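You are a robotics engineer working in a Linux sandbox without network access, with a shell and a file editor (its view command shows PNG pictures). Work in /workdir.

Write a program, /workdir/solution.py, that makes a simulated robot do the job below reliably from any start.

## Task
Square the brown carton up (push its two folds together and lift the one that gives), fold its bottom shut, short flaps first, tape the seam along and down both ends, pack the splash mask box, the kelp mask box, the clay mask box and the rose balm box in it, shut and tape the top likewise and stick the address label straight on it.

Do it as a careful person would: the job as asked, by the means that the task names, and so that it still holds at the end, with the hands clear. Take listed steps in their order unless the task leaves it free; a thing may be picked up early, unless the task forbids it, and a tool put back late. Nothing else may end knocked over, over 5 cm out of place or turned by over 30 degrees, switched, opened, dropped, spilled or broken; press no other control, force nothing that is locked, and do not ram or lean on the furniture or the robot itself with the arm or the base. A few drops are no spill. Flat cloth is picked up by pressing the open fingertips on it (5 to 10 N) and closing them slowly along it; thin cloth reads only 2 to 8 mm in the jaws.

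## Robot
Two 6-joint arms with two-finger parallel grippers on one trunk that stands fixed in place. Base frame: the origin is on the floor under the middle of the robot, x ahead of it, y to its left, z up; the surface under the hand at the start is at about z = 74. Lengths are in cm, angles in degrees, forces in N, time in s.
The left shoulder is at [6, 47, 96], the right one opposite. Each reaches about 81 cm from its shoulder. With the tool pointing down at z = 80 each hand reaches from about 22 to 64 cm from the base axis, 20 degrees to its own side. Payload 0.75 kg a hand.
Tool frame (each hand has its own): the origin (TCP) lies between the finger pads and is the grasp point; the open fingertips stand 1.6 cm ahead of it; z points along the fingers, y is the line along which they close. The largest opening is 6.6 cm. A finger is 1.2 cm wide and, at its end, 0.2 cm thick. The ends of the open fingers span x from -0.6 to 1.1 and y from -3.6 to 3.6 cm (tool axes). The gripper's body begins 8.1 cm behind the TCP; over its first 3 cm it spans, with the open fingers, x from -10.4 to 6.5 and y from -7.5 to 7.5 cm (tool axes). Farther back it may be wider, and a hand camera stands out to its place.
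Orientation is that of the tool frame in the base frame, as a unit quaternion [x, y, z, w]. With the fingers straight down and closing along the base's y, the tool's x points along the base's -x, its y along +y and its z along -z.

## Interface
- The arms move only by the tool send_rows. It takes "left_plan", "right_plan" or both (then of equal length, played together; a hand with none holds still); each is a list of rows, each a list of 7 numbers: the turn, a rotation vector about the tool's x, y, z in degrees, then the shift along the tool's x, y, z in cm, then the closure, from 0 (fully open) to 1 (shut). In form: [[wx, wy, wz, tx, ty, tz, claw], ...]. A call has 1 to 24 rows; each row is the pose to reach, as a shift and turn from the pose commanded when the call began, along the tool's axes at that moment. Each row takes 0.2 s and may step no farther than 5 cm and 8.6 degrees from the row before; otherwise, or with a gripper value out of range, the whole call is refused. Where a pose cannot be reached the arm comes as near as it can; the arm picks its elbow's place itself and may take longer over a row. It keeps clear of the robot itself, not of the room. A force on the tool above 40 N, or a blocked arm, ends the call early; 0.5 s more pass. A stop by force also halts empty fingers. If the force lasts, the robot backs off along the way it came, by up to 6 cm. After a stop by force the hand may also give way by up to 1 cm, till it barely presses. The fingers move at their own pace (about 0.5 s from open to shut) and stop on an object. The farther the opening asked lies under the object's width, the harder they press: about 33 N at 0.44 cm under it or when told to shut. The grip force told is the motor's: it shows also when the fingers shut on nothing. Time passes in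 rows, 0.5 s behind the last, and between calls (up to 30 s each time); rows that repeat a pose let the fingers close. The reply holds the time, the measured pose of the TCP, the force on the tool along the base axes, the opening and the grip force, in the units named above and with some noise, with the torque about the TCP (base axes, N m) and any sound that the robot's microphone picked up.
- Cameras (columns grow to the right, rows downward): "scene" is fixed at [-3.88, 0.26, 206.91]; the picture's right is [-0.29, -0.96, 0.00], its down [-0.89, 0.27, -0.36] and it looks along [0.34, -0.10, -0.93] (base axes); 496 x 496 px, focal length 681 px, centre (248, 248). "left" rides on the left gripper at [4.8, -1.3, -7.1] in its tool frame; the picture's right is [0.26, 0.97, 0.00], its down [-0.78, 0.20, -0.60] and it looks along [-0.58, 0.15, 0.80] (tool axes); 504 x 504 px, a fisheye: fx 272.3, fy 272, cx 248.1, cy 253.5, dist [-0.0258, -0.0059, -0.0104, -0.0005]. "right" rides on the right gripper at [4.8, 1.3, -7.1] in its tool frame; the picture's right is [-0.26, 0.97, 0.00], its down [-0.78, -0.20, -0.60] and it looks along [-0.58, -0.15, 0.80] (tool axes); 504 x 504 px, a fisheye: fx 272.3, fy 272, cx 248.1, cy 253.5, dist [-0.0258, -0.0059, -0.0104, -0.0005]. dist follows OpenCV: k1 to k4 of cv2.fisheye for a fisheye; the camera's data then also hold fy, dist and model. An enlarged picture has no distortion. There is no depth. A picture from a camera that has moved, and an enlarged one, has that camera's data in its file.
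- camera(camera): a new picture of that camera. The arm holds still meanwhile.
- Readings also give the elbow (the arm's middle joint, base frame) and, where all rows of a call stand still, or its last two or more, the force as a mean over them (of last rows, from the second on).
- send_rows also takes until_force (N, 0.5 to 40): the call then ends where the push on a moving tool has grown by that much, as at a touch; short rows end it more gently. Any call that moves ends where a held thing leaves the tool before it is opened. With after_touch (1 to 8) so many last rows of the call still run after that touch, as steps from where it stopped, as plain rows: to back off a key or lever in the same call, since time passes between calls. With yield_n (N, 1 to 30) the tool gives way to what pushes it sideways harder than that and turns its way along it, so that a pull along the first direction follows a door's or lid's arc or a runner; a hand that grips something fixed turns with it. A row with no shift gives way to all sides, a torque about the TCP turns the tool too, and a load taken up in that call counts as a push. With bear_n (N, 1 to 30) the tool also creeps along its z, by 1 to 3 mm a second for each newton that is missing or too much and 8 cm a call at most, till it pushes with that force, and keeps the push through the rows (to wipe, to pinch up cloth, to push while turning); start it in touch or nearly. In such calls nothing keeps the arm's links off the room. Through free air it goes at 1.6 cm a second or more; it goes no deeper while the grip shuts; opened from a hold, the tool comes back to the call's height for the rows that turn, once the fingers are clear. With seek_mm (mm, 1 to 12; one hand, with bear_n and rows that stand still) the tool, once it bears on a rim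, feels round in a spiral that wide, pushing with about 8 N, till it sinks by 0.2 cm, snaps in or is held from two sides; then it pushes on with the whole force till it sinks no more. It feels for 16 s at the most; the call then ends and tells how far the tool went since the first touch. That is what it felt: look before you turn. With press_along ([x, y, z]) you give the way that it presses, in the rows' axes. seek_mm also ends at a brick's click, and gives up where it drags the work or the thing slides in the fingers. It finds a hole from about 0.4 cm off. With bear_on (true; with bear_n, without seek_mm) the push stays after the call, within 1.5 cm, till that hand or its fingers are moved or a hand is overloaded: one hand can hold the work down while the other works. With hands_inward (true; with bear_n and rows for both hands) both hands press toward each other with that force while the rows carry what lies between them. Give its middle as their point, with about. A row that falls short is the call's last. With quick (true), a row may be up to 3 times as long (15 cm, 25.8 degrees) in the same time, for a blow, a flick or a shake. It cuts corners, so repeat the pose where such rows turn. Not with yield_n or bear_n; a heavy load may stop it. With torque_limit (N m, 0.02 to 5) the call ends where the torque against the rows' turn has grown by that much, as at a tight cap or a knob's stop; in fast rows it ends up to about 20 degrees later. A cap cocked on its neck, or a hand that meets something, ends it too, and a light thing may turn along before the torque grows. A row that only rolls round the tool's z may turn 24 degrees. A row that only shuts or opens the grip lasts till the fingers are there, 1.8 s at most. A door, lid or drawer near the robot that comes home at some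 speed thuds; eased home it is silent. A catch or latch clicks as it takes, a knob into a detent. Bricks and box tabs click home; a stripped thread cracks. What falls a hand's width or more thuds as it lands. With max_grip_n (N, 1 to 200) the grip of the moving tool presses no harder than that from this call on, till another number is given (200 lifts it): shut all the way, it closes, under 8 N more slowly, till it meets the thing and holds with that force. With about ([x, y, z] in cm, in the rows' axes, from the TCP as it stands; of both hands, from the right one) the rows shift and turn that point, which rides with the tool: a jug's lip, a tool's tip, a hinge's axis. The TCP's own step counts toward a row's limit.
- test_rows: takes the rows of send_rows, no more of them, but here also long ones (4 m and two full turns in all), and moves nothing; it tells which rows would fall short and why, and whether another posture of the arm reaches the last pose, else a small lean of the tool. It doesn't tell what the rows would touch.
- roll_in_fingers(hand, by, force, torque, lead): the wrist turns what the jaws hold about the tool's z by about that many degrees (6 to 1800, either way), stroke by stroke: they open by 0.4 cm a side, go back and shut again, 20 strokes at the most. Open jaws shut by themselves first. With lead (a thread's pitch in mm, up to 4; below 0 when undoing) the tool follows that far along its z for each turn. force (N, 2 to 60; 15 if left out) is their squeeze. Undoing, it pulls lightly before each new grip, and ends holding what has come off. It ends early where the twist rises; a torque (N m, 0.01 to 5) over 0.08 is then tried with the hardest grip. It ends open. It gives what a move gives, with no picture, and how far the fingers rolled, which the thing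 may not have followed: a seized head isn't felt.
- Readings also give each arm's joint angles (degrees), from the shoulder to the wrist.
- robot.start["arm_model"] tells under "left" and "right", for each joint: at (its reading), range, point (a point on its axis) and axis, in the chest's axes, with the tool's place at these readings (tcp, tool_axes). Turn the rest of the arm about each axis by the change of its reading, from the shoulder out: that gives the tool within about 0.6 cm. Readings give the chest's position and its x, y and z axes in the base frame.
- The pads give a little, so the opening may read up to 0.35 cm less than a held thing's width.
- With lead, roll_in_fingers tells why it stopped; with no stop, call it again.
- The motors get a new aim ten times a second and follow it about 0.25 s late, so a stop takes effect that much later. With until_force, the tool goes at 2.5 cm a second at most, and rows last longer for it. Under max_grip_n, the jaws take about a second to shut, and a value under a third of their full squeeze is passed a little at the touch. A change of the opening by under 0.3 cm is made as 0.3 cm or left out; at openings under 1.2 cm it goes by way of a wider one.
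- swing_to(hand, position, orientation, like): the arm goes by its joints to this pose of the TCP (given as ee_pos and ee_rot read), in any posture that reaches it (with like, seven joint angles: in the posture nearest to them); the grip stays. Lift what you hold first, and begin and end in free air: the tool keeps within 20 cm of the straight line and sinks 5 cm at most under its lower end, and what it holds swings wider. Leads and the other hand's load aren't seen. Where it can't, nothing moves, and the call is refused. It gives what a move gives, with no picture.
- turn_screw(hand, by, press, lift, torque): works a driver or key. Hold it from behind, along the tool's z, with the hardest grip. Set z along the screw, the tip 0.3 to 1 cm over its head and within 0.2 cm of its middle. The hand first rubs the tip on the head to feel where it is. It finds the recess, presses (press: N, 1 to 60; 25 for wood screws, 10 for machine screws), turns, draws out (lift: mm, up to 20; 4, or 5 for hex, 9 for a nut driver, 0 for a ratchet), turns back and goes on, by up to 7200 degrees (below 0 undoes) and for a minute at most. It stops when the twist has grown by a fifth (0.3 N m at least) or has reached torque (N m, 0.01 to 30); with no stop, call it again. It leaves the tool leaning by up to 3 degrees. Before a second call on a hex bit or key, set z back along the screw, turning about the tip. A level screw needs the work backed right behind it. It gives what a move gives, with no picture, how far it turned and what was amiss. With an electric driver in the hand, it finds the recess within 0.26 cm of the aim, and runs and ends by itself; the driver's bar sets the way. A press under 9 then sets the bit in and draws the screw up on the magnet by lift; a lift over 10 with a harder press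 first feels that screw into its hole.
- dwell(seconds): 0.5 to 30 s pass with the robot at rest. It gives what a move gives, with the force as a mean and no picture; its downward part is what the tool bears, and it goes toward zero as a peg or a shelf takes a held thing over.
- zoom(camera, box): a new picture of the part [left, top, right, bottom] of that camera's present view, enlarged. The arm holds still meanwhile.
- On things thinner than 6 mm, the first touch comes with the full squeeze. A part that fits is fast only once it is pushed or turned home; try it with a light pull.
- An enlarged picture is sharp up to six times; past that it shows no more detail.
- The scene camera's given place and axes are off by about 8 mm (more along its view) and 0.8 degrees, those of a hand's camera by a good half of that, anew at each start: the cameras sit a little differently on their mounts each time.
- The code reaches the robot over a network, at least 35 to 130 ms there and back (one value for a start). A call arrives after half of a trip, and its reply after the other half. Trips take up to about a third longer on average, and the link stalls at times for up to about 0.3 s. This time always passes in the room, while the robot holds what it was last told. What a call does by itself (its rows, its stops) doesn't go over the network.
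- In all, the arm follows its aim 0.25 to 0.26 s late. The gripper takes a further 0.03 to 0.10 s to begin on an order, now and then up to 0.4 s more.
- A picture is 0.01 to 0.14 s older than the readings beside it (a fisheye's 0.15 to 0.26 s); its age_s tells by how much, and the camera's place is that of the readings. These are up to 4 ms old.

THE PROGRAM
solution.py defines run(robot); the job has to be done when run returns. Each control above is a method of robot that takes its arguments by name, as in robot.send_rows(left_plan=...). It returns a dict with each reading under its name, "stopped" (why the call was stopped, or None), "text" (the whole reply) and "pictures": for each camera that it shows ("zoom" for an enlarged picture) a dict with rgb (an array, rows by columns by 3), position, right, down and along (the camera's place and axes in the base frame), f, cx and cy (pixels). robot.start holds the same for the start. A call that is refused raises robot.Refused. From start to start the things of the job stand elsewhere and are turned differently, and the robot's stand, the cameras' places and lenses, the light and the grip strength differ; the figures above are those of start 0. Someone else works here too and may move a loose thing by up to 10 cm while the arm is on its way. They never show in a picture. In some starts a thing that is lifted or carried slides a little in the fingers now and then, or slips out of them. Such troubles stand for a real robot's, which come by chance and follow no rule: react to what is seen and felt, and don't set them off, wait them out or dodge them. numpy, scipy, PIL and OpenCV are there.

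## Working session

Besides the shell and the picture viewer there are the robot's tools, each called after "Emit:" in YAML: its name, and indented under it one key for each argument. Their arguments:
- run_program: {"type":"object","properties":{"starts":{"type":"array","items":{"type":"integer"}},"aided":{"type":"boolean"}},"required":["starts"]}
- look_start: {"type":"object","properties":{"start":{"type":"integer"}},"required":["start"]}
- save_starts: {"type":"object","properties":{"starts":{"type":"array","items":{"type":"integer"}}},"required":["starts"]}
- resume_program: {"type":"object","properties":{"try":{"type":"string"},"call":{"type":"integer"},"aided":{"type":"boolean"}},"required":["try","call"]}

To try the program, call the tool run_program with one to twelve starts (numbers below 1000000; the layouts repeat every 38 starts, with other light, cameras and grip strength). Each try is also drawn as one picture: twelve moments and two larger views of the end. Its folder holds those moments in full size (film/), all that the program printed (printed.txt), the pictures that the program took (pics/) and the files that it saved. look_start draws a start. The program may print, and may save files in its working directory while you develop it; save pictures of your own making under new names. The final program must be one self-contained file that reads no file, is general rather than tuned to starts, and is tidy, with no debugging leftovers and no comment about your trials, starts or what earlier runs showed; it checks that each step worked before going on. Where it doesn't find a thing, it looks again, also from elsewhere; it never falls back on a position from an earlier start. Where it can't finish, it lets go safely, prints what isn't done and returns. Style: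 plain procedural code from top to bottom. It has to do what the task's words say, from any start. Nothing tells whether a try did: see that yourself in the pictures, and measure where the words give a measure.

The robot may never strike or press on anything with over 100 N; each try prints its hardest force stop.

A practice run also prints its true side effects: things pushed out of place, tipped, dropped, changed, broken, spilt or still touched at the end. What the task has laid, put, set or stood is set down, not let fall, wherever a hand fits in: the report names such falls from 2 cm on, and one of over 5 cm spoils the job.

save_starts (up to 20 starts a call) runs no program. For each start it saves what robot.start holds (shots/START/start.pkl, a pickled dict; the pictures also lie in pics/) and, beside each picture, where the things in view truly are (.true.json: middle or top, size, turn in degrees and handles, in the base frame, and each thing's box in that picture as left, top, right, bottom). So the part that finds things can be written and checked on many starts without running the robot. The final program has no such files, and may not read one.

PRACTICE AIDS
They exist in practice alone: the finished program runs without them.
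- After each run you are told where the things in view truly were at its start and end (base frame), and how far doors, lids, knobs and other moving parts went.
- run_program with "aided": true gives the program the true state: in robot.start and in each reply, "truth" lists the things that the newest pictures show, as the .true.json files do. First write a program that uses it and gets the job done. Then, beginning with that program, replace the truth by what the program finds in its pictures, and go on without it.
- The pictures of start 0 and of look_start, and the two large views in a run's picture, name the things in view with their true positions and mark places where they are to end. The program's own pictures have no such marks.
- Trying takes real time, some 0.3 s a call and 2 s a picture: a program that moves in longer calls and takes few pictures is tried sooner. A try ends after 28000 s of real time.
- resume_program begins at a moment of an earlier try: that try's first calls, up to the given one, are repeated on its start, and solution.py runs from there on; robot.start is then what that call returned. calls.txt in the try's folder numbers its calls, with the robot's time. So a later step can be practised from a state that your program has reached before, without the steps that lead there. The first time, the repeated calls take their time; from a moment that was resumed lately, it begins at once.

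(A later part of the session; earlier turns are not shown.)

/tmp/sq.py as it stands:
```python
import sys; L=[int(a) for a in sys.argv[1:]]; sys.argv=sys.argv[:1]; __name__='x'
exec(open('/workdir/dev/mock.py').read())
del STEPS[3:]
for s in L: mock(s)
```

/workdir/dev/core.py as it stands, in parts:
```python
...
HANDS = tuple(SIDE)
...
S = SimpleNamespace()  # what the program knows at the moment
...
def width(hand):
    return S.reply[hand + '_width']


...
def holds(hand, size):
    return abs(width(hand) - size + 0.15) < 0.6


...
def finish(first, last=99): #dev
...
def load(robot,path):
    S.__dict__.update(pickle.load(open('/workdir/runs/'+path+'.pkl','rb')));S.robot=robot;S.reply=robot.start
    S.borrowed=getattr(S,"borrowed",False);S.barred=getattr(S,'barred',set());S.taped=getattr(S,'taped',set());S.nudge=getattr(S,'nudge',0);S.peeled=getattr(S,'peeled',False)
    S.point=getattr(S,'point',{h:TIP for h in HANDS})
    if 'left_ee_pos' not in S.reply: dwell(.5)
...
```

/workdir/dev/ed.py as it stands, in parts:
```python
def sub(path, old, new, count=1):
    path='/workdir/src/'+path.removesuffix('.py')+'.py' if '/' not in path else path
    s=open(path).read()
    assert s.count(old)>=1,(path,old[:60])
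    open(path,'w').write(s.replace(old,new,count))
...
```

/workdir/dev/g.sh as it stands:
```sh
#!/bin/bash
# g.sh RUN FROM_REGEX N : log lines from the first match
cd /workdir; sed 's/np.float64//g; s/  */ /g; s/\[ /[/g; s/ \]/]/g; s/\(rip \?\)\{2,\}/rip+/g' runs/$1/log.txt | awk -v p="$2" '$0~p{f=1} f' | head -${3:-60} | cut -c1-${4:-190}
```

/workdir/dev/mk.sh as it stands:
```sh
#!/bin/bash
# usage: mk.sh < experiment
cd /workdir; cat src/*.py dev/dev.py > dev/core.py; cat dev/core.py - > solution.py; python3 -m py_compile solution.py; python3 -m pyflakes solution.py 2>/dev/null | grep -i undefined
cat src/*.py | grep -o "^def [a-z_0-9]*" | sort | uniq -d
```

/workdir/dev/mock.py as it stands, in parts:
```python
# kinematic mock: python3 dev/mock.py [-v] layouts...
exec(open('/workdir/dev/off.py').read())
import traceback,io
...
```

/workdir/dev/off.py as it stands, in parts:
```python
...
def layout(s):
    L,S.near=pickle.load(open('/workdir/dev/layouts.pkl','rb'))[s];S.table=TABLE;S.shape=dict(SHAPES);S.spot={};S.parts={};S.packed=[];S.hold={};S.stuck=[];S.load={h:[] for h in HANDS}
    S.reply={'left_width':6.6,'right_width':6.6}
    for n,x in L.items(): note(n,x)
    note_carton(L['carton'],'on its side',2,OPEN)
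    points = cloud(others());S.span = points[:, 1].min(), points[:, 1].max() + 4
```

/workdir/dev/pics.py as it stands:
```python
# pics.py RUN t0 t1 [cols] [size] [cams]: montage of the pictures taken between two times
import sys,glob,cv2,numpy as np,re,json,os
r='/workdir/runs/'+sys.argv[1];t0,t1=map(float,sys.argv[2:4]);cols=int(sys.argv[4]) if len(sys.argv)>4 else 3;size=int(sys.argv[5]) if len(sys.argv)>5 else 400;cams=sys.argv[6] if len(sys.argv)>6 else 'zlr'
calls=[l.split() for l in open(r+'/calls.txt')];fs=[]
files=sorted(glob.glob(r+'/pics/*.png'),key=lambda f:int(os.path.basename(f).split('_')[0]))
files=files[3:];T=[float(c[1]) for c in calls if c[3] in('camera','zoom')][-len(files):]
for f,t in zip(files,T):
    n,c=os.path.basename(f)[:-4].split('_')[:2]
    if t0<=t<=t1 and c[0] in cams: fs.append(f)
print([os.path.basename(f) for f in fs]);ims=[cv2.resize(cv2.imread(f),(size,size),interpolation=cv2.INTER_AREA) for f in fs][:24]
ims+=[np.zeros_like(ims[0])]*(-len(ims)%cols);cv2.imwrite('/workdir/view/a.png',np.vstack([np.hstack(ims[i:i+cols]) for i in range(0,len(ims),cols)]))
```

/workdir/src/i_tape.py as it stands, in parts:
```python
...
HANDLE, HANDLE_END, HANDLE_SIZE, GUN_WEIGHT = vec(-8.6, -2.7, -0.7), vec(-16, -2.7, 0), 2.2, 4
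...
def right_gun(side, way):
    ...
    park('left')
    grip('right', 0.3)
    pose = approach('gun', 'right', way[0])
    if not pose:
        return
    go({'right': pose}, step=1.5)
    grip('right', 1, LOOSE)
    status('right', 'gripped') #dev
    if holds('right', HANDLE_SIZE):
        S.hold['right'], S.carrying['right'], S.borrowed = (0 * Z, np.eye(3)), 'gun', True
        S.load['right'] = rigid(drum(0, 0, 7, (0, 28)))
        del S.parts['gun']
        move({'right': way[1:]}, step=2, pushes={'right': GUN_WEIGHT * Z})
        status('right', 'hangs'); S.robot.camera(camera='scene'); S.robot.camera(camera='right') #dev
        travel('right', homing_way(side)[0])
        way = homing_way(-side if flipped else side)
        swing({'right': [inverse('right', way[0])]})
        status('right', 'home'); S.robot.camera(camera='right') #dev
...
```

```bash
cd /workdir; dev/g.sh 118_start2 "^hangs" 70 150 | grep -v "^   \?true\|^ true\|^see" ; dev/g.sh 118_start2 "." 400 170 | grep -B3 "^hangs" | head -4; grep -n "S.mount\|def mock" dev/mock.py
```

```text
hangs t1943.1 r tip[57.54 -44. 107.33] lag[0.39 -0.42 0.55] r[0.4 0.3 0.4] push[0. 0. 4.] F[1.6 -0.3 -5.1] w2.17 q[3. 28. 45. 0. 97. -97.] 
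home t1947.6 r tip[39.38 -51.56 108.43] lag[0.43 0.05 0.05] r[0.6 -0.7 -0.5] push[0. 0. 4.] F[3.4 -0.9 -2.4] w2.17 q[-9. -7. 91. 2. 91. -20.] 
laid t1956.7 r tip[32.3 -52.72 74.93] lag[-0.34 -0.32 -0.05] r[0.5 -1.1 0.1] push[0. 0. 0.] F[-2.8 0.2 -0.3] w2.16 q[-27. 16. 157. 133. 26. -170.] 
find gun [46.96 -47.15 10.57 0.29 0.44 -0.09] 0.70 next [] cpu 238
confirm 1998.0 gun True [47.29 -47.12 9.98] d [0.32 0.03 -0.59] 0.57
gripped t2007.8 r tip[40.12 -50.95 74.63] lag[0.15 -0.09 -0.11] r[-0. 0.3 -0.1] push[0. 0. 0.] F[1.5 -1.8 0.6] w2.23 q[-15. 20. 144. 128. 17. 26.] 
drooped 14 t2009.7 r tip[40.09 -50.9 79.71] lag[0.17 -0.15 0.05] r[-0.1 0.2 0.] push[0. 0. 2.] F[0.3 -0.8 -4.2] w2.19 q[-15. 8. 144. 86. 13. 70.] 
32.5 t2012.9 r tip[40.42 -50.7 90.58] lag[-0.14 -0.6 -0.08] r[0.1 -0. 0.8] push[0. 0. 4.] F[-0.2 0.2 -5.8] w2.17 q[-15. -11. 137. 28. 31. 130.] 
 ! 2018.3 {'stopped': 'stopped in row 22 (right hand): the held thing left the tool; the commanded pose is now the measured one', 'heard': 'thud'}
TROUBLE the gun slipped out of the fingers 2018.3
 t2018.3 l tip[32.61 56.74 107.79] lag[0. 0. 0.] r[0. 0. 0.] push[0. 0. 0.] F[0.1 -0.3 0.3] w6.6 q[-20. -21. 106. -1. 85. 1.] stopped in row 22 (right
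 t2018.3 r tip[60.24 -36.77 106.43] lag[0. 0. 0.] r[0. 0. 0.] push[0. 0. 0.] F[-0.7 0.2 0.1] w0.0 q[-0. 17. 75. 34. 61. 36.] stopped in row 22 (right 
find gun [68.33 -36.88 131.65 -0.1 0.06 -0.36] 0.63 next [] cpu 248
drag gun right [68.33 -36.88 131.65] [60.33 -36.88 131.65]
confirm 2086.2 gun True [68.3 -36.81 130.94] d [-0.03 0.07 -0.71] 0.58
dragged t2095.3 r tip[59.82 -36.74 79.46] lag[0.51 -0.14 0.11] r[0.1 0.6 0.1] push[-6. 0. -13.] F[3.6 0.3 9.6] w0.0 q[10. 33. 97. 1. 20. 89.] 
confirm 2099.6 gun True [60.26 -36.79 133.7] d [-0.08 0.09 2.05] 0.58
right_gun [60.26 -36.79 133.7] -1.0 False
confirm 2110.1 gun True [60.28 -36.79 133.78] d [0.02 -0.01 0.08] 0.59
gripped t2116.5 r tip[73.32 -46.66 75.99] lag[-0.02 0.18 -0.12] r[0.2 -0.2 -0.] push[0. 0. 0.] F[1.1 0.1 4.] w3.0 q[-3. 64. 41. 12. 51. -139.] 
find gun [60.19 -36.77 133.1 0.07 -0.42 0.06] 0.66 next [] cpu 260
right_gun [60.19 -36.77 133.1] -1.0 False
confirm 2160.7 gun True [60.33 -36.82 132.87] d [0.14 -0.05 -0.22] 0.60
gripped t2166.9 r tip[73.12 -46.75 75.48] lag[0.07 0.04 0.39] r[-0.2 0.1 -0.3] push[0. 0. 0.] F[3.8 0.1 -0.2] w3.17 q[-3. 64. 42. 12. 50. -138.] 
find gun [60.18 -36.76 131.19 0.08 0.71 -0.5] 0.64 next [] cpu 269
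right_gun [60.18 -36.76 131.19] -1.0 False
confirm 2211.1 gun True [60.32 -36.78 131.55] d [0.14 -0.02 0.36] 0.61
gripped t2217.8 r tip[72.65 -46.93 74.71] lag[0.3 -0.04 0.17] r[0. 0.4 -0.7] push[0. 0. 0.] F[1.9 1.1 0.4] w2.29 q[4. 66. 41. -14. 52. -122.] 
hangs t2222.2 r tip[57.77 -47.13 107.63] lag[0.23 0.12 0.25] r[0.2 0.1 -0.6] push[0. 0. 4.] F[-0.3 -0.1 -5.9] w2.19 q[5. 28. 44. -12. 98. -128.] 
home t2227.7 r tip[39.36 -51.39 108.46] lag[0.45 -0.12 0.01] r[0.6 -0.8 -0.5] push[0. 0. 4.] F[2.5 -0.2 -3.8] w2.19 q[-9. -7. 91. 2. 91. -19.] 
laid t2237.0 r tip[32.41 -52.53 75.12] lag[-0.45 -0.5 -0.24] r[0.5 -1. -0.1] push[0. 0. 0.] F[-3.1 0.5 1.7] w2.17 q[-26. 15. 157. 132. 25. -168.] 
find gun [46.96 -46.96 10.85 0.31 0.58 0.02] 0.69 next [] cpu 279
confirm 2277.9 gun True [47.23 -47.13 11.6] d [0.27 -0.17 0.74] 0.57
gripped t2287.7 r tip[40.56 -51.44 74.44] lag[-0.21 0.14 0.08] r[-0.2 0.3 0.2] push[0. 0. 0.] F[-1.7 0.4 2.9] w2.21 q[-16. 21. 143. 128. 17. 26.] 
drooped 14 t2289.2 r tip[40.29 -51.4 79.58] lag[0.04 0.08 0.3] r[-0.3 0.5 0.] push[0. 0. 2.] F[0.4 0.5 -4.2] w2.21 q[-15. 9. 143. 85. 13. 71.] 
32.5 t2292.4 r tip[40.44 -51.36 90.59] lag[-0.07 -0.11 -0.21] r[-0.3 -0.4 0.5] push[0. 0. 4.] F[-0.7 -1. -6.1] w2.17 q[-16. -11. 137. 28. 30. 131.] 
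 ! 2294.2 {'stopped': 'stopped in row 5 (right hand): the held thing left the tool; the commanded pose is now the measured one', 'heard': 'thud'}
TROUBLE the gun slipped out of the fingers 2294.2
 t2294.2 l tip[32.34 56.82 107.52] lag[0. 0. 0.] r[0. 0. 0.] push[0. 0. 0.] F[-0.4 0.2 -0.7] w6.6 q[-20. -21. 106. -1. 85. 1.] stopped in row 5 (right
 t2294.2 r tip[46.49 -48.98 94.51] lag[0. 0. 0.] r[0. 0. 0.] push[0. 0. 0.] F[-2. 0.2 -0.7] w0.0 q[-12. -5. 123. 29. 36. 112.] stopped in row 5 (right
find gun [50.34 -50.43 42.18 0.31 0.89 -0.33] 0.68 next [] cpu 290
confirm 2363.5 gun True [50.6 -50.56 42.78] d [0.26 -0.13 0.59] 0.52
gripped t2373.4 r tip[46.62 -57.83 74.48] lag[0.26 0.14 0.04] r[-0.5 0.2 0.1] push[0. 0. 0.] F[0.4 0.5 0.4] w2.19 q[-29. 32. 115. 54. 35. 63.] 
drooped 14 t2375.3 r tip[46.68 -57.64 79.64] lag[0.15 -0.02 0.29] r[-0. 0.5 -0.1] push[0. 0. 2.] F[0.4 -1. -3.9] w2.19 q[-29. 24. 115. 46. 41. 73.] 
33.0 t2378.5 r tip[46.91 -57.68 90.66] lag[-0.03 0.01 -0.31] r[0.4 -0.3 -0.] push[0. 0. 4.] F[-0.1 -0.5 -5.7] w2.17 q[-29. 11. 109. 36. 55. 88.] 
holding t2401.4 l tip[34.29 -7.13 92.79] lag[-0.17 0.13 0.12] r[-0.1 0.6 0.6] push[0. 0. -16.] F[2.6 -4.1 14.2] w6.53 q[68. 36. 64. -20. 56. 43.] 
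 2401.4 C[35.4, -17.2, 87.1]y-34t90 fbf=90 kbf=90 kw=91 lbf=91 lw=89 rbf=92 rw=89
 gun fit [-0.34 4.17 1.24 0.29 0.1 0.77] 0.55
16.4 0.7 -5 r0 [16.3 -1.2 0.4] L-6 ax [1. 2.] mine [16.2 -0.6 -0.7] F [4. 3. -3.] w 2.17 
12.4 0.7 -5 r1 [12.9 -0.8 1.8] L-5 ax [1. -0.] mine [12.4 -0. 0.8] F [7. 3. -3.] w 2.19 rip
12.4 4.0 -5 r2 [12.8 -0.7 5.2] L-4 ax [2. -0.] mine [12.1 0. 4.2] F [3. -3. -7.] w 2.21 iprip+
10.0 8.8 -5 r1 [10.2 -0.7 9.8] L-5 ax [-1. 1.] mine [10. -0.2 8.7] F [2. 5. -1.] w 2.19 iprip+
9.0 6.8 -5 r0 [9.2 -1. 7.4] L-4 ax [-0. 1.] mine [8.9 -0.4 6.3] F [3. 4. 0.] w 2.19 iprip+
9.0 6.8 -5 r1 [9. -0.9 7.4] L-5 ax [-1. 1.] mine [8.8 -0.2 6.3] F [3. 4. 2.] w 2.17 iprip+
-2.0 6.8 -5 r4 [-2.5 -0.7 7.3] L-5 ax [0. 1.] mine [-2.7 -0. 6.3] F [1. 3. 3.] w 2.17 iprip+
 ! 2440.9 {'heard': 'rip, rip'}
-11.3 6.8 44 r4 [-12.1 -1.6 6.] L46 ax [-1. 2.] mine [-11.9 -0.4 5.4] F [2. -3. -4.] w 2.17 , rip+
-13.0 7.0 54 r0 [-13. -1. 7.] L57 ax [-1. 1.] mine [-12.7 0.1 6.6] F [3. -2. -5.] w 2.17 , rip+
-13.5 4.9 68 r0 [-13.4 -0.8 4.7] L71 ax [-2. 0.] mine [-13.1 0.5 4.5] F [3. -3. -4.] w 2.17 , rip+
-12.4 4.9 68 r1 [-12.2 -1. 4.5] L71 ax [-2. -0.] mine [-11.7 0.2 4.8] F [-8. 3. -4.] w 2.17 iprip+
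-11.7 2.4 68 r1 [-12.3 -1.6 1.5] L69 ax [-4. -0.] mine [-11.5 -0.1 2.3] F [-7. 0. -3.] w 2.21 iprip+
 ! 2463.9 {'heard': 'snap'}
-19.4 12.0 24 r0 [-20.3 -1.4 11.3] L24 ax [-3. 2.] mine [-18.9 -0.2 10.8] F [2. -3. -7.] w 2.21 pripsnap
heard 4 4 rip+, rip+snap
confirm 2500.8 gun True [47.71 -47.49 10.74] d [0.56 -0.15 -0.23] 0.57
right_gun [65.04 -28.52 100.1] -1.0 False
confirm 1933.7 gun True [65.06 -28.53 99.59] d [0.02 -0.01 -0.51] 0.65
gripped t1938.7 r tip[70.22 -43.76 74.48] lag[0.16 -0.1 0.4] r[0.1 0.1 -0.4] push[0. 0. 0.] F[2. 0.7 2.8] w2.5 q[3. 63. 44. -0. 55. -96.] 
hangs t1943.1 r tip[57.54 -44. 107.33] lag[0.39 -0.42 0.55] r[0.4 0.3 0.4] push[0. 0. 4.] F[1.6 -0.3 -5.1] w2.17 q[3. 28. 45. 0. 97. -97.] 
84:def mock(s):
```

```bash
cd /workdir; cat > /tmp/e.py <<'E'
exec(open('/workdir/dev/ed.py').read())
sub('i_tape.py',"""    if holds('right', HANDLE_SIZE):
        S.hold['right'], S.carrying['right'], S.borrowed = (0""","""    if HANDLE_SIZE - 0.5 < width('right') < 3.9:  # leaning jaws meet the handle's corners
        S.hold['right'], S.carrying['right'], S.borrowed = (0""")
sub('/workdir/dev/off.py',"S.reply={'left_width':6.6,'right_width':6.6}","S.reply={'left_width':6.6,'right_width':6.6};S.zero={h:np.zeros(6) for h in HANDS}")
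E
python3 /tmp/e.py; dev/mk.sh <<'E'
def run(robot):
    t=robot.start['t']
    if t>1400:
        load(robot,'115_start7/s7');finish(8,8)
    else:
        load(robot,'115_start17/s1');finish(2,3)
E
(seq 0 37 | OMP_NUM_THREADS=1 xargs -n5 python3 /tmp/sq.py > /tmp/sq.txt 2>&1 &)
```

```text
(no output)
```

Emit:
resume_program:
  try: "115_start17"
  call: 109
  aided: true

```text
start 17: the program ran to its end; ended at 825 s after 400 calls; force stops 0; side effects: order carton front bottom is still touched; order carton does not stay where it was left; picture: runs/119_start17/film.png
truly, at the start (base frame, cm): brown carton middle [41.2, -8.3, 74.2], turned -90.0 degrees; splash mask box middle [35.7, 9.8, 76.3], turned 0.0 degrees; brown carton inside top [36.2, -8.3, 81.8], turned -90.0 degrees; kelp mask box middle [58.6, 9.8, 75.8], turned -82.0 degrees; clay mask box middle [42.7, 16.5, 76.3], turned -96.0 degrees; rose balm box middle [41.0, 25.3, 75.6], turned -36.0 degrees; address label middle [52.7, 22.8, 81.5], turned -90.0 degrees; brown carton back wall middle [41.2, -23.2, 75.1], turned to 178.0 degrees (shut 90.0, open 0.0); brown carton back bottom flap middle [31.8, -23.2, 75.1], turned to 0.0 degrees (shut 90.0, open 0.0); brown carton front bottom flap middle [31.8, -8.3, 74.2], turned to 0.0 degrees (shut 90.0, open 0.0); brown carton back top flap middle [50.6, -23.2, 75.1], turned to 0.0 degrees (shut 90.0, open 0.0); brown carton left wall middle [41.2, -4.7, 74.8], turned to 2.0 degrees (shut 90.0, open 0.0); brown carton left bottom flap middle [32.2, -4.7, 74.8], turned to 0.0 degrees (shut 90.0, open 0.0); brown carton front top flap middle [50.6, -8.3, 74.2], turned to 0.0 degrees (shut 90.0, open 0.0); brown carton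 left top flap middle [50.2, -4.7, 74.8], turned to 0.0 degrees (shut 90.0, open 0.0); label feeder middle [55.3, 22.7, 77.7], turned -90.0 degrees
truly, at the end (base frame, cm): brown carton middle [40.4, -57.1, 99.0], turned -22.0 degrees; splash mask box middle [30.4, -41.1, 76.3], turned 180.0 degrees; brown carton inside top [37.6, -50.1, 104.0], turned -22.0 degrees; kelp mask box middle [27.1, 27.9, 75.8], turned -91.0 degrees; clay mask box middle [54.5, 11.5, 76.3], turned 5.0 degrees; rose balm box middle [39.0, 29.1, 75.6], turned 90.0 degrees; address label middle [52.7, 22.8, 81.5], turned -90.0 degrees; brown carton front bottom flap middle [33.3, -59.1, 104.5], turned to -22.0 degrees (shut 90.0, open 0.0); brown carton right bottom flap middle [41.3, -53.1, 114.3], turned to 0.0 degrees (shut 90.0, open 0.0); brown carton left bottom flap middle [27.0, -47.3, 98.1], turned to -0.8 degrees (shut 90.0, open 0.0); brown carton back bottom flap middle [34.7, -41.6, 108.1], turned to -17.5 degrees (shut 90.0, open 0.0); brown carton right wall middle [48.1, -52.5, 108.5], turned to 93.9 degrees (shut 90.0, open 0.0); brown carton back wall middle [41.6, -42.1, 101.9], turned to 86.1 degrees (shut 90.0, open 0.0); brown carton left wall middle [33.8, -46.7, 92.3], turned to 93.9 degrees (shut 90.0, open 0.0); brown carton front top flap middle [47.5, -56.4, 92.9], turned to 0.7 degrees (shut 90.0, open 0.0); brown carton right top flap middle [55.0, -51.9, 102.7], turned to 0.1 degrees (shut 90.0, open 0.0)
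truly, parts that move: brown carton back wall turns from 90 (shut) to 0 (open) degrees: 178 at the start, 45 to 178 on the way, 86.1 at the end; brown carton back bottom flap turns from 90 (shut) to 0 (open) degrees: 0 at the start, -38.3 to 1.3 on the way, -17.5 at the end; brown carton front bottom flap turns from 90 (shut) to 0 (open) degrees: 0 at the start, -40.1 to 0.1 on the way, -22 at the end; brown carton back top flap turns from 90 (shut) to 0 (open) degrees: 0 at the start, -0.5 to 1.5 on the way, -0.2 at the end; brown carton left wall turns from 90 (shut) to 0 (open) degrees: 2 at the start, 2 to 135 on the way, 93.9 at the end; brown carton left bottom flap turns from 90 (shut) to 0 (open) degrees: 0 at the start, -1 to 0 on the way, -0.8 at the end; brown carton front top flap turns from 90 (shut) to 0 (open) degrees: 0 at the start, -0.1 to 1.7 on the way, 0.7 at the end; brown carton left top flap turns from 90 (shut) to 0 (open) degrees: 0 at the start, 0 to 1.3 on the way, 1.3 at the end
SAVED s2 541.7
Trouble: the carton does not look as it should.
Trouble: the carton does not look as it should.
Trouble: the carton does not look as it should.
Trouble: the carton does not look as it should.
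Not done: fold its bottom shut, tape the bottom, turn the carton over, pack the boxes, fold the top shut, tape the top, stick the label on.
```

Emit:
resume_program:
  try: "115_start7"
  call: 948
  aided: true

```text
start 7: the program ran to its end; ended at 1694 s after 174 calls; force stops 0; side effects: none; picture: runs/120_start7/film.png
truly, at the start (base frame, cm): brown carton middle [44.7, -7.8, 74.2], turned -78.0 degrees; splash mask box middle [45.7, 16.7, 76.3], turned -41.0 degrees; brown carton inside top [39.8, -8.9, 81.8], turned -78.0 degrees; kelp mask box middle [65.8, 13.5, 75.8], turned 175.0 degrees; clay mask box middle [45.9, 31.6, 76.3], turned -174.0 degrees; rose balm box middle [31.9, 25.9, 75.6], turned -23.0 degrees; address label middle [59.8, 25.5, 81.5], turned -72.0 degrees; brown carton left bottom flap middle [35.1, -6.3, 74.8], turned to 0.0 degrees (shut 90.0, open 0.0); brown carton front bottom flap middle [35.5, -9.8, 74.2], turned to 0.0 degrees (shut 90.0, open 0.0); brown carton left wall middle [43.9, -4.4, 74.8], turned to 2.0 degrees (shut 90.0, open 0.0); brown carton back bottom flap middle [38.7, -24.5, 75.1], turned to 0.0 degrees (shut 90.0, open 0.0); label feeder middle [62.3, 26.3, 77.7], turned -72.0 degrees; brown carton back wall middle [47.9, -22.4, 75.1], turned to 178.0 degrees (shut 90.0, open 0.0); brown carton left top flap middle [52.7, -2.4, 74.8], turned to 0.0 degrees (shut 90.0, open 0.0); brown carton front top flap middle [53.8, -5.8, 74.2], turned to 0.0 degrees (shut 90.0, open 0.0); small pink bowl middle [38.2, 51.7, 75.8], turned -90.0 degrees
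truly, at the end (base frame, cm): brown carton middle [35.8, -16.5, 79.7], turned 147.0 degrees; brown carton inside top [40.0, -10.1, 74.8], turned 147.0 degrees; address label middle [59.8, 25.5, 81.5], turned -72.0 degrees; kelp oil vial middle [34.7, 59.2, 76.8], turned -90.0 degrees; pink massage stone middle [48.2, 56.8, 78.5], turned -90.0 degrees; small pink bowl middle [38.2, 51.7, 75.8], turned -90.0 degrees; white clay brush middle [54.5, 56.7, 81.0], turned -90.0 degrees; drying stand middle [53.7, 56.7, 75.5], turned -90.0 degrees; red tape gun middle [48.4, -40.1, 76.9], turned 1.0 degrees; bamboo tray middle [47.7, 75.2, 75.5], turned -90.0 degrees
truly, parts that move: brown carton left bottom flap turns from 90 (shut) to 0 (open) degrees: 0 at the start, -1.4 to 150.5 on the way, 89.7 at the end; brown carton front bottom flap turns from 90 (shut) to 0 (open) degrees: 0 at the start, -35.9 to 90.5 on the way, 90 at the end; brown carton left wall turns from 90 (shut) to 0 (open) degrees: 2 at the start, 2 to 135 on the way, 89.8 at the end; brown carton back bottom flap turns from 90 (shut) to 0 (open) degrees: 0 at the start, -47 to 90.6 on the way, 90 at the end; brown carton back wall turns from 90 (shut) to 0 (open) degrees: 178 at the start, 45 to 178 on the way, 90.2 at the end; brown carton left top flap turns from 90 (shut) to 0 (open) degrees: 0 at the start, 0 to 135.3 on the way, 90 at the end; brown carton front top flap turns from 90 (shut) to 0 (open) degrees: 0 at the start, -70.1 to 90.3 on the way, 90.2 at the end; brown carton back top flap turns from 90 (shut) to 0 (open) degrees: 0 at the start, -75.6 to 90.3 on the way, 90.3 at the end
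SAVED s8 1686.4
The carton is packed, taped and labelled.
```

```bash
cd /workdir; dev/g.sh 119_start17 "squaring" 200 200 | grep -v "^confirm\|^shift" | tail -42; cat /tmp/sq.txt | cut -c1-100 | head -40
```

```text
see 468.0 [44.91 -8.09 -76.47] corner 20.1 [0. 0. 0. 0.] 0.52
 true 468.0 C[45.4, -8.0, 74.2]y-77t0 kw=161 lw=19
squaring room 0.7
level [0.04 -0.17] out [-0.22 -0.23] 16.63716485379287 3.59
 488.0 C[45.7, -7.9, 74.2]y-77t0 kw=165 lw=15 rw=15
lifted [0.03 0.12 -0.01 -0.38 -0.24 0.11 -0.1]
 t496.6 r tip[47.46 -18.13 88.66] lag[-0.08 -0.2 -0.3] r[0.4 -0.9 0.1] push[-0.8 3.3 -2.1] F[-1.4 -4.4 4.] w3.67 q[24. 30. 82. 28. 65. -1.] 
 496.6 C[45.5, -7.9, 74.5]y-77t2 kw=92 lw=88 rw=88
bears t498.4 r tip[47.28 -17.19 88.63] lag[-0.13 -0.21 -0.42] r[0.4 -0.9 -0.] push[-0.7 2.9 -7.] F[-0.7 -3.1 9.9] w3.67 q[25. 30. 82. 28. 65. 0.] 
 498.4 C[45.5, -7.9, 74.5]y-77t2 kw=88 lw=92 rw=92
alone t500.2 r tip[47.21 -17.08 88.58] lag[-0.05 -0.31 -0.37] r[0.4 -0.8 -0.] push[-0.7 2.9 -7.] F[-1.3 -2.6 9.1] w3.62 q[25. 30. 82. 28. 65. 0.] 
 500.2 C[45.5, -7.9, 74.2]y-77t0 kw=90 lw=90 rw=90
100 t501.6 r tip[46.65 -14.75 88.33] lag[-0.05 -0.33 -0.08] r[0.2 -0.7 0.6] push[-0.7 2.9 -7.] F[-0.5 -0.6 8.3] w3.62 q[28. 31. 80. 28. 64. 3.] 
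 501.6 C[45.5, -7.8, 74.2]y-77t0 kw=79 lw=101 rw=101
115 t503.4 r tip[45.75 -11.45 87.1] lag[0.07 -0.38 -0.02] r[-0.2 -0.8 0.6] push[-0.3 1.5 -6.] F[-0.9 0.4 5.9] w3.59 q[32. 34. 77. 27. 62. 6.] 
 503.4 C[45.5, -7.9, 74.2]y-77t0 kw=64 lw=116 rw=116
134 t505.4 r tip[45.17 -9.04 84.21] lag[-0.14 0.47 0.09] r[-0.8 -0.3 0.5] push[0. 0. -5.] F[-3.7 -5. 7.2] w3.51 q[35. 39. 75. 27. 60. 8.] 
 505.4 C[45.8, -8.7, 74.2]y-79t0 kw=45 lw=135 rw=135
see 540.0 [45.07 -9.07 -78.76] corner 92.1 [0. 0. 0. 0.] 0.54
 true 540.0 C[45.7, -9.2, 74.2]y-79t0 kw=87 lw=93 rw=93
== 3 fold its bottom shut 541.7 cpu 50
pinched t558.0 l tip[35.67 -8.46 89.36] lag[-0.23 -0.12 -0.21] r[0.3 -0.3 -0.1] push[0. 0. 0.] F[0.5 -0.9 0.5] w0.24 q[69. 43. 101. -156. 57. 76.] 
down t565.7 l tip[41.63 -2.66 97.05] lag[-0.29 -0.05 -1.1] r[-0.8 -0.6 -0.1] push[0. 0. 0.] F[-2.3 1.2 7.8] w0.24 q[66. 26. 89. -74. 36. 94.] 
 565.7 C[35.7, -16.5, 87.1]y-25t90 kw=97 lw=83 rw=83
see 577.9 [39.22 -9.63 -23.71] corner 82.9 [-1. 1. 0. -2.] 0.52
 true 577.9 C[35.7, -16.2, 87.1]y-24t90 kw=97 lw=83
crease spreading_way ['2.8', '3.0']
bent t598.7 l tip[45.43 -0.08 97.61] lag[-0.11 -0.14 -0.31] r[0. -0.2 -0.3] push[2. 9.3 1.] F[-2.1 -8.7 2.8] w0.0 q[56. 33. 61. -20. 58. 38.] 
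 t598.7 r tip[33.15 -18.96 97.53] lag[-0.03 -0.08 -0.23] r[0.6 -1.1 0.2] push[-0.9 -2.3 -2.] F[4.7 7.7 0.8] w0.0 q[31. 18. 85. 27. 95. 53.] 
 598.7 C[35.5, -15.5, 87.1]y-42t90 fbf=-40 kbf=-34 kw=82 lw=98 rw=98
TROUBLE the carton does not look as it should 632.5
 t632.5 l tip[27.34 11.21 105.51] lag[0.07 -0.47 -0.26] r[-0.4 0.1 -0.] push[0. 0. 0.] F[0.7 -0.8 0.4] w6.56 q[59. 2. 86. 0. 79. -15.] 
 t632.5 r tip[23.4 -27.61 105.36] lag[0.27 0.32 -0.11] r[0.3 -1.2 0.6] push[0. 0. 0.] F[0.6 0. -0.7] w6.59 q[49. -28. 115. -1. 79. -15.] 
TROUBLE the carton does not look as it should 688.1
 t688.1 l tip[27.4 10.4 105.28] lag[0.01 0.34 -0.02] r[-0.5 -0.4 -0.5] push[0. 0. 0.] F[-0.5 1.2 -0.2] w6.56 q[60. 4. 85. -0. 79. -15.] 
 t688.1 r tip[23.42 -27.08 105.51] lag[0.25 -0.21 -0.25] r[1.2 -0.7 -0.1] push[0. 0. 0.] F[0.3 -0.9 0.4] w6.59 q[49. -27. 115. 0. 79. -14.] 
TROUBLE the carton does not look as it should 740.6
 t740.6 l tip[27.14 10.21 105.63] lag[0.27 0.52 -0.37] r[-0.6 -0.2 -0.6] push[0. 0. 0.] F[-0.5 0.5 0.1] w6.56 q[60. 4. 84. 0. 79. -14.] 
 t740.6 r tip[23.73 -27.46 105.87] lag[-0.06 0.17 -0.62] r[0.7 -1. 0.4] push[0. 0. 0.] F[0.8 -0.8 -0.8] w6.59 q[48. -27. 114. -0. 79. -15.] 
TROUBLE the carton does not look as it should 797.5
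 t797.5 l tip[27.62 10.07 105.51] lag[-0.22 0.66 -0.25] r[-0.7 0. 0.] push[0. 0. 0.] F[-0.4 0.9 0.1] w6.56 q[60. 4. 83. 0. 79. -15.] 
 t797.5 r tip[23.65 -27.23 105.6] lag[0.02 -0.06 -0.35] r[1.3 -0.4 0.1] push[0. 0. 0.] F[1.8 0.5 0.8] w6.59 q[48. -27. 115. 1. 79. -15.] 
0 OK shifts 3 drags 0 cdrag 1 slides 0 cpu 9 
1 OK shifts 3 drags 0 cdrag 1 slides 0 cpu 7 
2 OK shifts 3 drags 0 cdrag 0 slides 0 cpu 7 
3 OK shifts 3 drags 0 cdrag 0 slides 0 cpu 10 
4 OK shifts 3 drags 1 cdrag 1 slides 0 cpu 8 
5 OK shifts 5 drags 0 cdrag 1 slides 0 cpu 25 
6 OK shifts 4 drags 0 cdrag 1 slides 0 cpu 21 reach l lift_fold.lift 0.2
7 OK shifts 1 drags 0 cdrag 0 slides 0 cpu 6 
8 OK shifts 4 drags 0 cdrag 1 slides 0 cpu 9 
9 OK shifts 4 drags 0 cdrag 1 slides 0 cpu 18 
10 OK shifts 4 drags 1 cdrag 1 slides 0 cpu 10 
11 OK shifts 3 drags 0 cdrag 0 slides 0 cpu 7 
12 OK shifts 4 drags 0 cdrag 1 slides 0 cpu 8 
13 OK shifts 2 drags 0 cdrag 1 slides 0 cpu 7 
14 OK shifts 2 drags 1 cdrag 1 slides 0 cpu 8 
15 OK shifts 3 drags 0 cdrag 2 slides 0 cpu 16 
16 OK shifts 4 drags 0 cdrag 0 slides 0 cpu 11 
17 OK shifts 4 drags 0 cdrag 1 slides 0 cpu 25 
18 OK shifts 4 drags 0 cdrag 0 slides 0 cpu 8 
19 OK shifts 2 drags 1 cdrag 1 slides 0 cpu 18 reach l lift_fold.lift -0.3; reach l square_carton.li
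20 OK shifts 4 drags 0 cdrag 1 slides 0 cpu 12 
21 OK shifts 8 drags 0 cdrag 1 slides 0 cpu 18 
22 OK shifts 4 drags 0 cdrag 1 slides 0 cpu 22 
23 OK shifts 3 drags 0 cdrag 1 slides 0 cpu 7 
24 OK shifts 1 drags 0 cdrag 1 slides 0 cpu 7 
25 OK shifts 4 drags 1 cdrag 1 slides 0 cpu 9 
26 OK shifts 4 drags 1 cdrag 0 slides 0 cpu 9 
27 OK shifts 3 drags 1 cdrag 0 slides 0 cpu 7 
28 OK shifts 4 drags 0 cdrag 0 slides 0 cpu 12 
29 OK shifts 5 drags 0 cdrag 1 slides 0 cpu 31 reach l lift_fold.lift 0.1
30 OK shifts 4 drags 0 cdrag 1 slides 0 cpu 12 
31 OK shifts 3 drags 0 cdrag 1 slides 0 cpu 11 
32 OK shifts 2 drags 0 cdrag 0 slides 0 cpu 9 
33 OK shifts 2 drags 0 cdrag 1 slides 0 cpu 7 
34 FAIL square the carton up: there is no place to square the carton up @mock.square_carton.squaring
35 OK shifts 4 drags 0 cdrag 1 slides 0 cpu 13 
36 OK shifts 4 drags 0 cdrag 1 slides 0 cpu 10 
37 OK shifts 4 drags 0 cdrag 1 slides 0 cpu 8 
```

View /workdir/runs/119_start17/film.png

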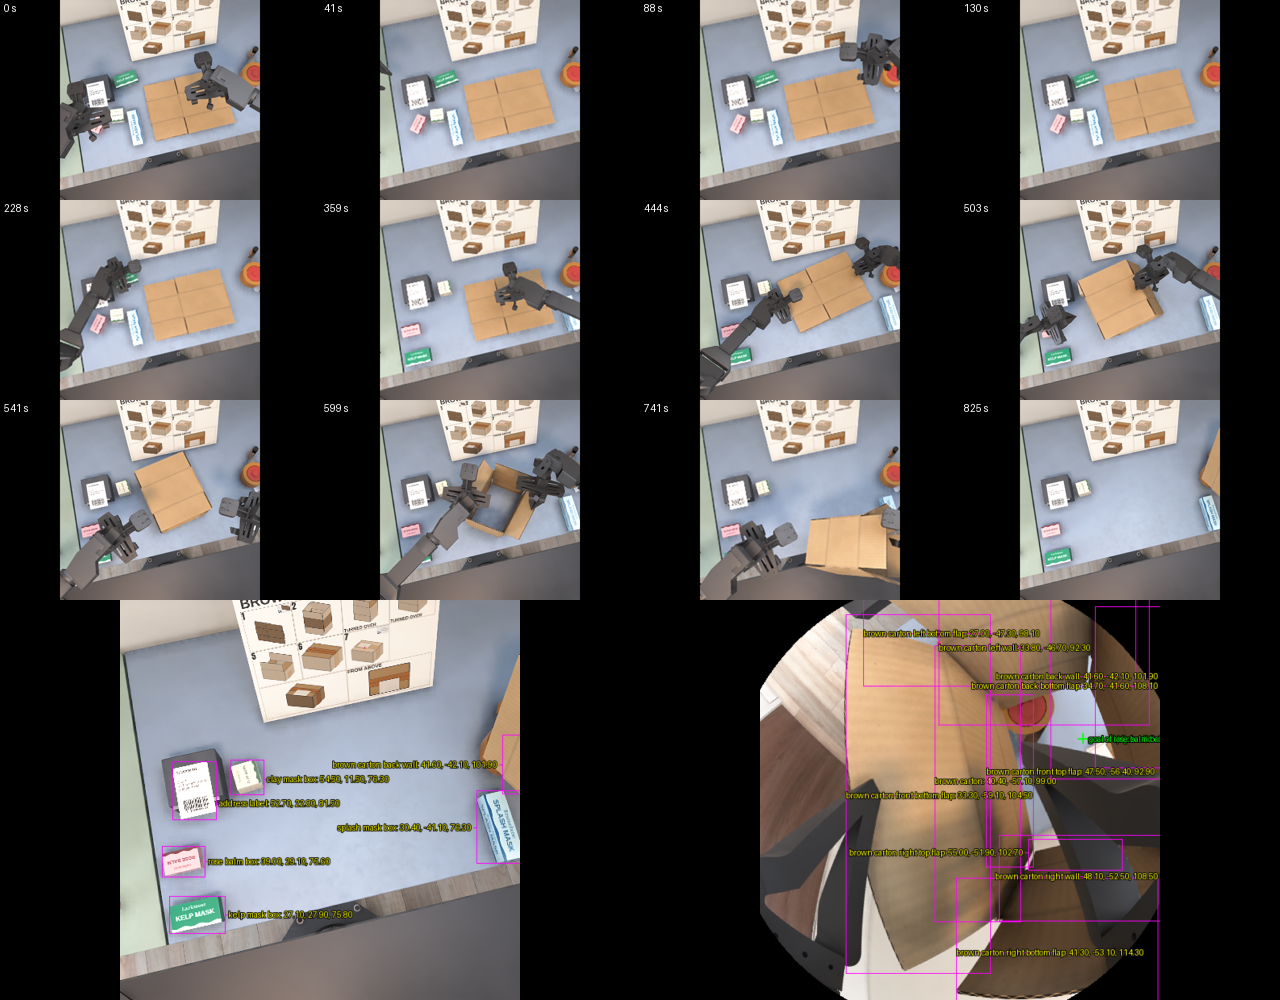

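```bash
cd /workdir; cat src/g_flaps.py; python3 dev/pics.py 119_start17 575 620 3 400; grep -h -A2 "^bent" runs/115_*/log.txt | grep " C\[" | cut -c1-110 | awk 'NR%1==0' | head -40
```

```text
# ---------------------------------------------------------------- folding flaps

SPIN = vec(0, 0, -9)  # how spreading its long flaps turns the carton
SPREAD = {'on its flaps': (-40, 3), 'upright': (-72, 30)}  # how far and for how many seconds


def flap_pose(frame, hand, k, angle, radius, off, tilt, flare=0, back=0):
    """The fingertips `off` outside flap k, which stands at that angle, and `back` toward the hand's
    end of the carton; the hand leans by `tilt` toward that end and by `flare` toward its side."""
    s, inward = SIDE[hand], heading(90 + 90 * k)
    crease = HINGE[k % 2] * Z - inward * ((BREADTH, LENGTH)[k % 2] + CARD) / 2
    tip = crease + radius * (cos(angle) * Z + sin(angle) * inward) + off * (sin(angle) * Z - cos(angle) * inward)
    axes = turn(-s * flare * X) @ tool(s * sin(tilt) * X - cos(tilt) * Z, X if k == 3 else -X)
    return leaning(hand, frame[0] + frame[1] @ (tip - s * back * X), frame[1] @ axes)


def spreading_way(frame, hand):
    last = SPREAD[S.stance][0]
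    arc = [(a, 6, -0.55 - max(0, 0.7 + a / 35)) for a in np.linspace(0, last, 2 - int(last / 6))]
    return [flap_pose(frame, hand, 1 + SIDE[hand], a, radius, off, 33, max(0, -a - 40) / 2, max(-0.3 + a / 12, -1.8))
            for a, radius, off in [(0, 11, -2.4), (0, 6, -2.4)] + arc]


def short_way(frame, hand):
    arc = [(a, np.interp(a, (40, 110), (5.7, 4.7)), 0.9) for a in np.linspace(0, 148, 17)]
    return [flap_pose(frame, hand, 2 + SIDE[hand], *spot, 10) for spot in [(0, 11, 3), (0, 5.7, 2.5)] + arc]


def long_way(frame, hand):
    first, lean = min(S.upper[1 + SIDE[hand]], 30), (36, 14) if hand == 'left' else (15, 27)
    arc = [(a, np.interp(a, (50, 90), (5.7, 5)), 0.45) for a in np.linspace(first, 98, 17)]
    return [flap_pose(frame, hand, 1 + SIDE[hand], *spot, *lean) for spot in [(first, 11, 3), (first, 5.7, 2)] + arc]


def aside(hand, pose):
    return shifted(pose, 7 * unit((shoulder(hand) - pose[0]) * vec(1, 1, 0)) + Z)


def bend(ways, most, seconds):
    """Bends two opposite flaps at once, holds them so that the creases set, and lets them go."""
    for hand in HANDS:
        grip(hand, 1)
        travel(hand, aside(hand, ways[hand][0]))
    go({hand: way[:2] for hand, way in ways.items()}, step=2.5)
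    done = work({hand: way[2:] + way[-1:] for hand, way in ways.items()}, most)
    status('left', 'bent'); status('right'); tell() #dev
    for left in range(seconds * done, 0, -30):
        dwell(min(left, 30))
    ease(*HANDS)
    move({hand: (way[-3:1:-2] if done else []) + [way[0], aside(hand, way[0])] for hand, way in ways.items()}, step=2.5)


def crease(flaps, way, spot, most, seconds, rest, enough):
    """Bends a pair of flaps till they rest at about that angle, `enough` at the least. Where the
    arms don't reach them, the carton is first slid to the spot."""
    for tries in range(4):
        if all((S.upper[k] - enough) * rest > 0 for k in flaps):
            return
        if tries < 3:
            log('crease', way.__name__, ['%.1f' % leeway(hand, way(carton_frame(), hand)) for hand in HANDS]) #dev
            if min(leeway(hand, way(carton_frame(), hand)) for hand in HANDS) < 0.3:
                slide_carton(spot)
            bend({hand: way(carton_frame(), hand) for hand in HANDS}, most, seconds)
            note_carton(S.spot['carton'], S.stance, S.corner, [rest if k in flaps else S.upper[k] for k in range(4)])
            see_carton(flaps=range(4))
    raise Failed('the flaps do not stay bent')


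def spread_flaps(spot):
    """Bends the long flaps outward, so that a hand fits between them."""
    last, seconds = SPREAD[S.stance]
    crease((0, 2), spreading_way, spot - SPIN, 14, seconds, 0.55 * last, 0.6 * last + 13)


def fold_flaps(spot):
    """Folds the short flaps in, then the long ones over them."""
    if min(S.upper[1], S.upper[3]) < 76 and not S.packed:
        spread_flaps(spot)
    crease((1, 3), short_way, spot, 12, 60 if S.packed else 30, 88, 76)
    crease((0, 2), long_way, spot, 14, 30, 53, 40)
['428_zoom.png', '429_left.png', '430_right.png', '458_zoom.png', '459_left.png', '460_right.png']
 585.2 C[34.9, -17.3, 87.1]y-36t90 fbf=-36 kbf=-50 kw=84 lw=96 rw=96
 635.4 C[34.6, -17.6, 87.1]y-35t90 fbf=-18 kbf=-26 kw=88 lbf=149 lw=92 rbf=149 rw=92
 712.8 C[34.9, -17.5, 87.1]y-30t90 fbf=90 ftf=5 kbf=91 kw=90 lbf=94 lw=90 rbf=94 rw=90
 1177.2 C[33.2, -9.6, 79.7]y156t90 fbf=90 ftf=-72 kbf=90 ktf=-74 kw=92 lw=88 rw=88
 1450.1 C[32.4, -10.4, 79.7]y155t90 fbf=90 kbf=90 ktf=-34 kw=92 lbf=90 ltf=135 lw=88 rbf=90 rtf=135 rw=88
 1557.8 C[33.1, -10.5, 79.7]y160t90 fbf=90 ftf=90 kbf=90 ktf=90 kw=90 ltf=90 lw=90 rbf=90 rtf=90 rw=90
 464.7 C[35.2, -17.3, 87.1]y-39t90 fbf=-36 kbf=-48 kw=84 lw=96 rw=96
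 512.2 C[34.7, -17.3, 87.1]y-38t90 fbf=-18 kbf=-25 kw=89 lbf=151 lw=91 rbf=148 rw=91
 585.5 C[35.1, -17.2, 87.1]y-33t90 fbf=90 ftf=5 kbf=90 kw=90 lbf=92 lw=90 rbf=92 rw=90
 975.3 C[33.0, -9.4, 79.7]y156t90 fbf=90 ftf=-70 kbf=90 ktf=-74 kw=91 lw=89 rw=89
 1226.5 C[33.2, -9.1, 79.7]y156t90 fbf=90 kbf=90 ktf=-43 kw=91 lbf=90 ltf=135 lw=89 rbf=90 rtf=135 rw=89
 1331.7 C[33.5, -9.1, 79.7]y160t90 fbf=90 ftf=90 kbf=90 ktf=90 kw=90 ltf=91 lw=90 rbf=90 rtf=91 rw=90
 592.0 C[35.6, -16.8, 87.1]y-39t90 fbf=-34 kbf=-47 kw=84 lw=96 rw=96
 641.9 C[35.3, -16.7, 87.1]y-39t90 fbf=-17 kbf=-25 kw=88 lbf=149 lw=92 rbf=147 rw=92
 718.4 C[35.8, -16.6, 87.1]y-33t90 fbf=90 ftf=5 kbf=90 kw=89 lbf=91 lw=91 rbf=91 rw=91
 1128.8 C[33.3, -9.6, 79.7]y154t90 fbf=90 ftf=-70 kbf=90 ktf=-72 kw=91 lw=89 rw=89
 1383.5 C[33.2, -9.7, 79.7]y154t90 fbf=90 kbf=90 ktf=-42 kw=91 lbf=90 ltf=135 lw=89 rbf=90 rtf=135 rw=89
 1491.0 C[33.6, -9.5, 79.7]y156t90 fbf=90 ftf=90 kbf=90 ktf=19 kw=90 lbf=90 ltf=90 lw=90 rtf=90 rw=90
 1608.8 C[33.5, -9.2, 79.7]y153t90 fbf=90 ftf=90 kbf=90 ktf=90 kw=90 lbf=90 ltf=90 lw=90 rtf=90 rw=90
 463.3 C[35.1, -18.4, 87.1]y-40t90 fbf=-36 kbf=-43 kw=85 lw=95 rw=95
 513.1 C[34.7, -18.3, 87.1]y-44t90 fbf=-18 kbf=-24 kw=88 lbf=149 lw=92 rbf=148 rw=92
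 589.6 C[34.8, -18.4, 87.1]y-38t90 fbf=90 ftf=5 kbf=91 kw=89 lbf=94 lw=91 rbf=94 rw=91
 571.8 C[34.5, -16.7, 87.1]y-37t90 fbf=-39 kbf=-38 ktf=2 kw=86 lw=94 rw=94
 622.3 C[34.4, -16.8, 87.1]y-38t90 fbf=-20 kbf=-19 kw=88 lbf=149 lw=92 rbf=150 rw=92
 699.9 C[34.6, -17.2, 87.1]y-32t90 fbf=91 ftf=4 kbf=91 kw=90 lbf=95 lw=90 rbf=96 rw=90
 1302.7 C[33.1, -9.4, 79.7]y156t90 fbf=90 ftf=-70 kbf=90 ktf=-73 kw=91 lw=89 rw=89
 1600.5 C[33.0, -9.4, 79.7]y156t90 fbf=90 kbf=90 kw=91 lbf=90 ltf=135 lw=89 rbf=90 rtf=135 rw=89
 1708.5 C[33.5, -9.2, 79.7]y158t90 fbf=90 ftf=90 kbf=90 ktf=90 kw=90 ltf=90 lw=90 rbf=90 rtf=90 rw=90
 582.0 C[34.7, -17.0, 87.1]y-39t90 fbf=-36 kbf=-44 kw=84 lw=96 rw=96
 631.4 C[34.0, -16.7, 87.1]y-40t90 fbf=-18 kbf=-24 kw=88 lbf=151 lw=92 rbf=146 rw=92
 709.3 C[34.5, -16.9, 87.1]y-33t90 fbf=90 ftf=5 kbf=90 kw=90 lbf=94 lw=90 rbf=93 rw=90
 1107.7 C[33.4, -9.2, 79.7]y156t90 fbf=90 ftf=-70 kbf=90 ktf=-74 kw=91 lw=89
 1366.9 C[33.4, -9.2, 79.7]y156t90 fbf=90 kbf=90 kw=91 lbf=90 ltf=135 lw=89 rbf=90 rtf=135 rw=89
 1473.4 C[34.2, -9.1, 79.7]y161t90 fbf=90 ftf=90 kbf=90 ktf=90 kw=90 lbf=90 ltf=90 lw=90 rtf=90 rw=90
 545.9 C[35.1, -17.2, 87.1]y-38t90 fbf=-36 kbf=-46 kw=84 lw=96 rw=96
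 599.8 C[34.6, -16.9, 87.1]y-41t90 fbf=-18 kbf=-24 kw=89 lbf=150 lw=91 rbf=146 rw=91
 677.1 C[34.9, -16.8, 87.1]y-36t90 fbf=90 ftf=4 kbf=90 kw=91 lbf=92 lw=89 rbf=92 rw=89
 1068.1 C[33.8, -9.7, 79.7]y155t90 fbf=90 ftf=-70 kbf=90 ktf=-75 kw=91 lw=89 rw=89
 1318.1 C[33.8, -9.8, 79.7]y155t90 fbf=90 kbf=90 ktf=-44 kw=91 lbf=90 ltf=135 lw=89 rbf=90 rtf=135 rw=89
 1425.5 C[34.7, -9.8, 79.7]y162t90 fbf=90 ftf=90 ktf=90 kw=90 lbf=90 ltf=90 lw=90 rbf=90 rtf=90 rw=90
```

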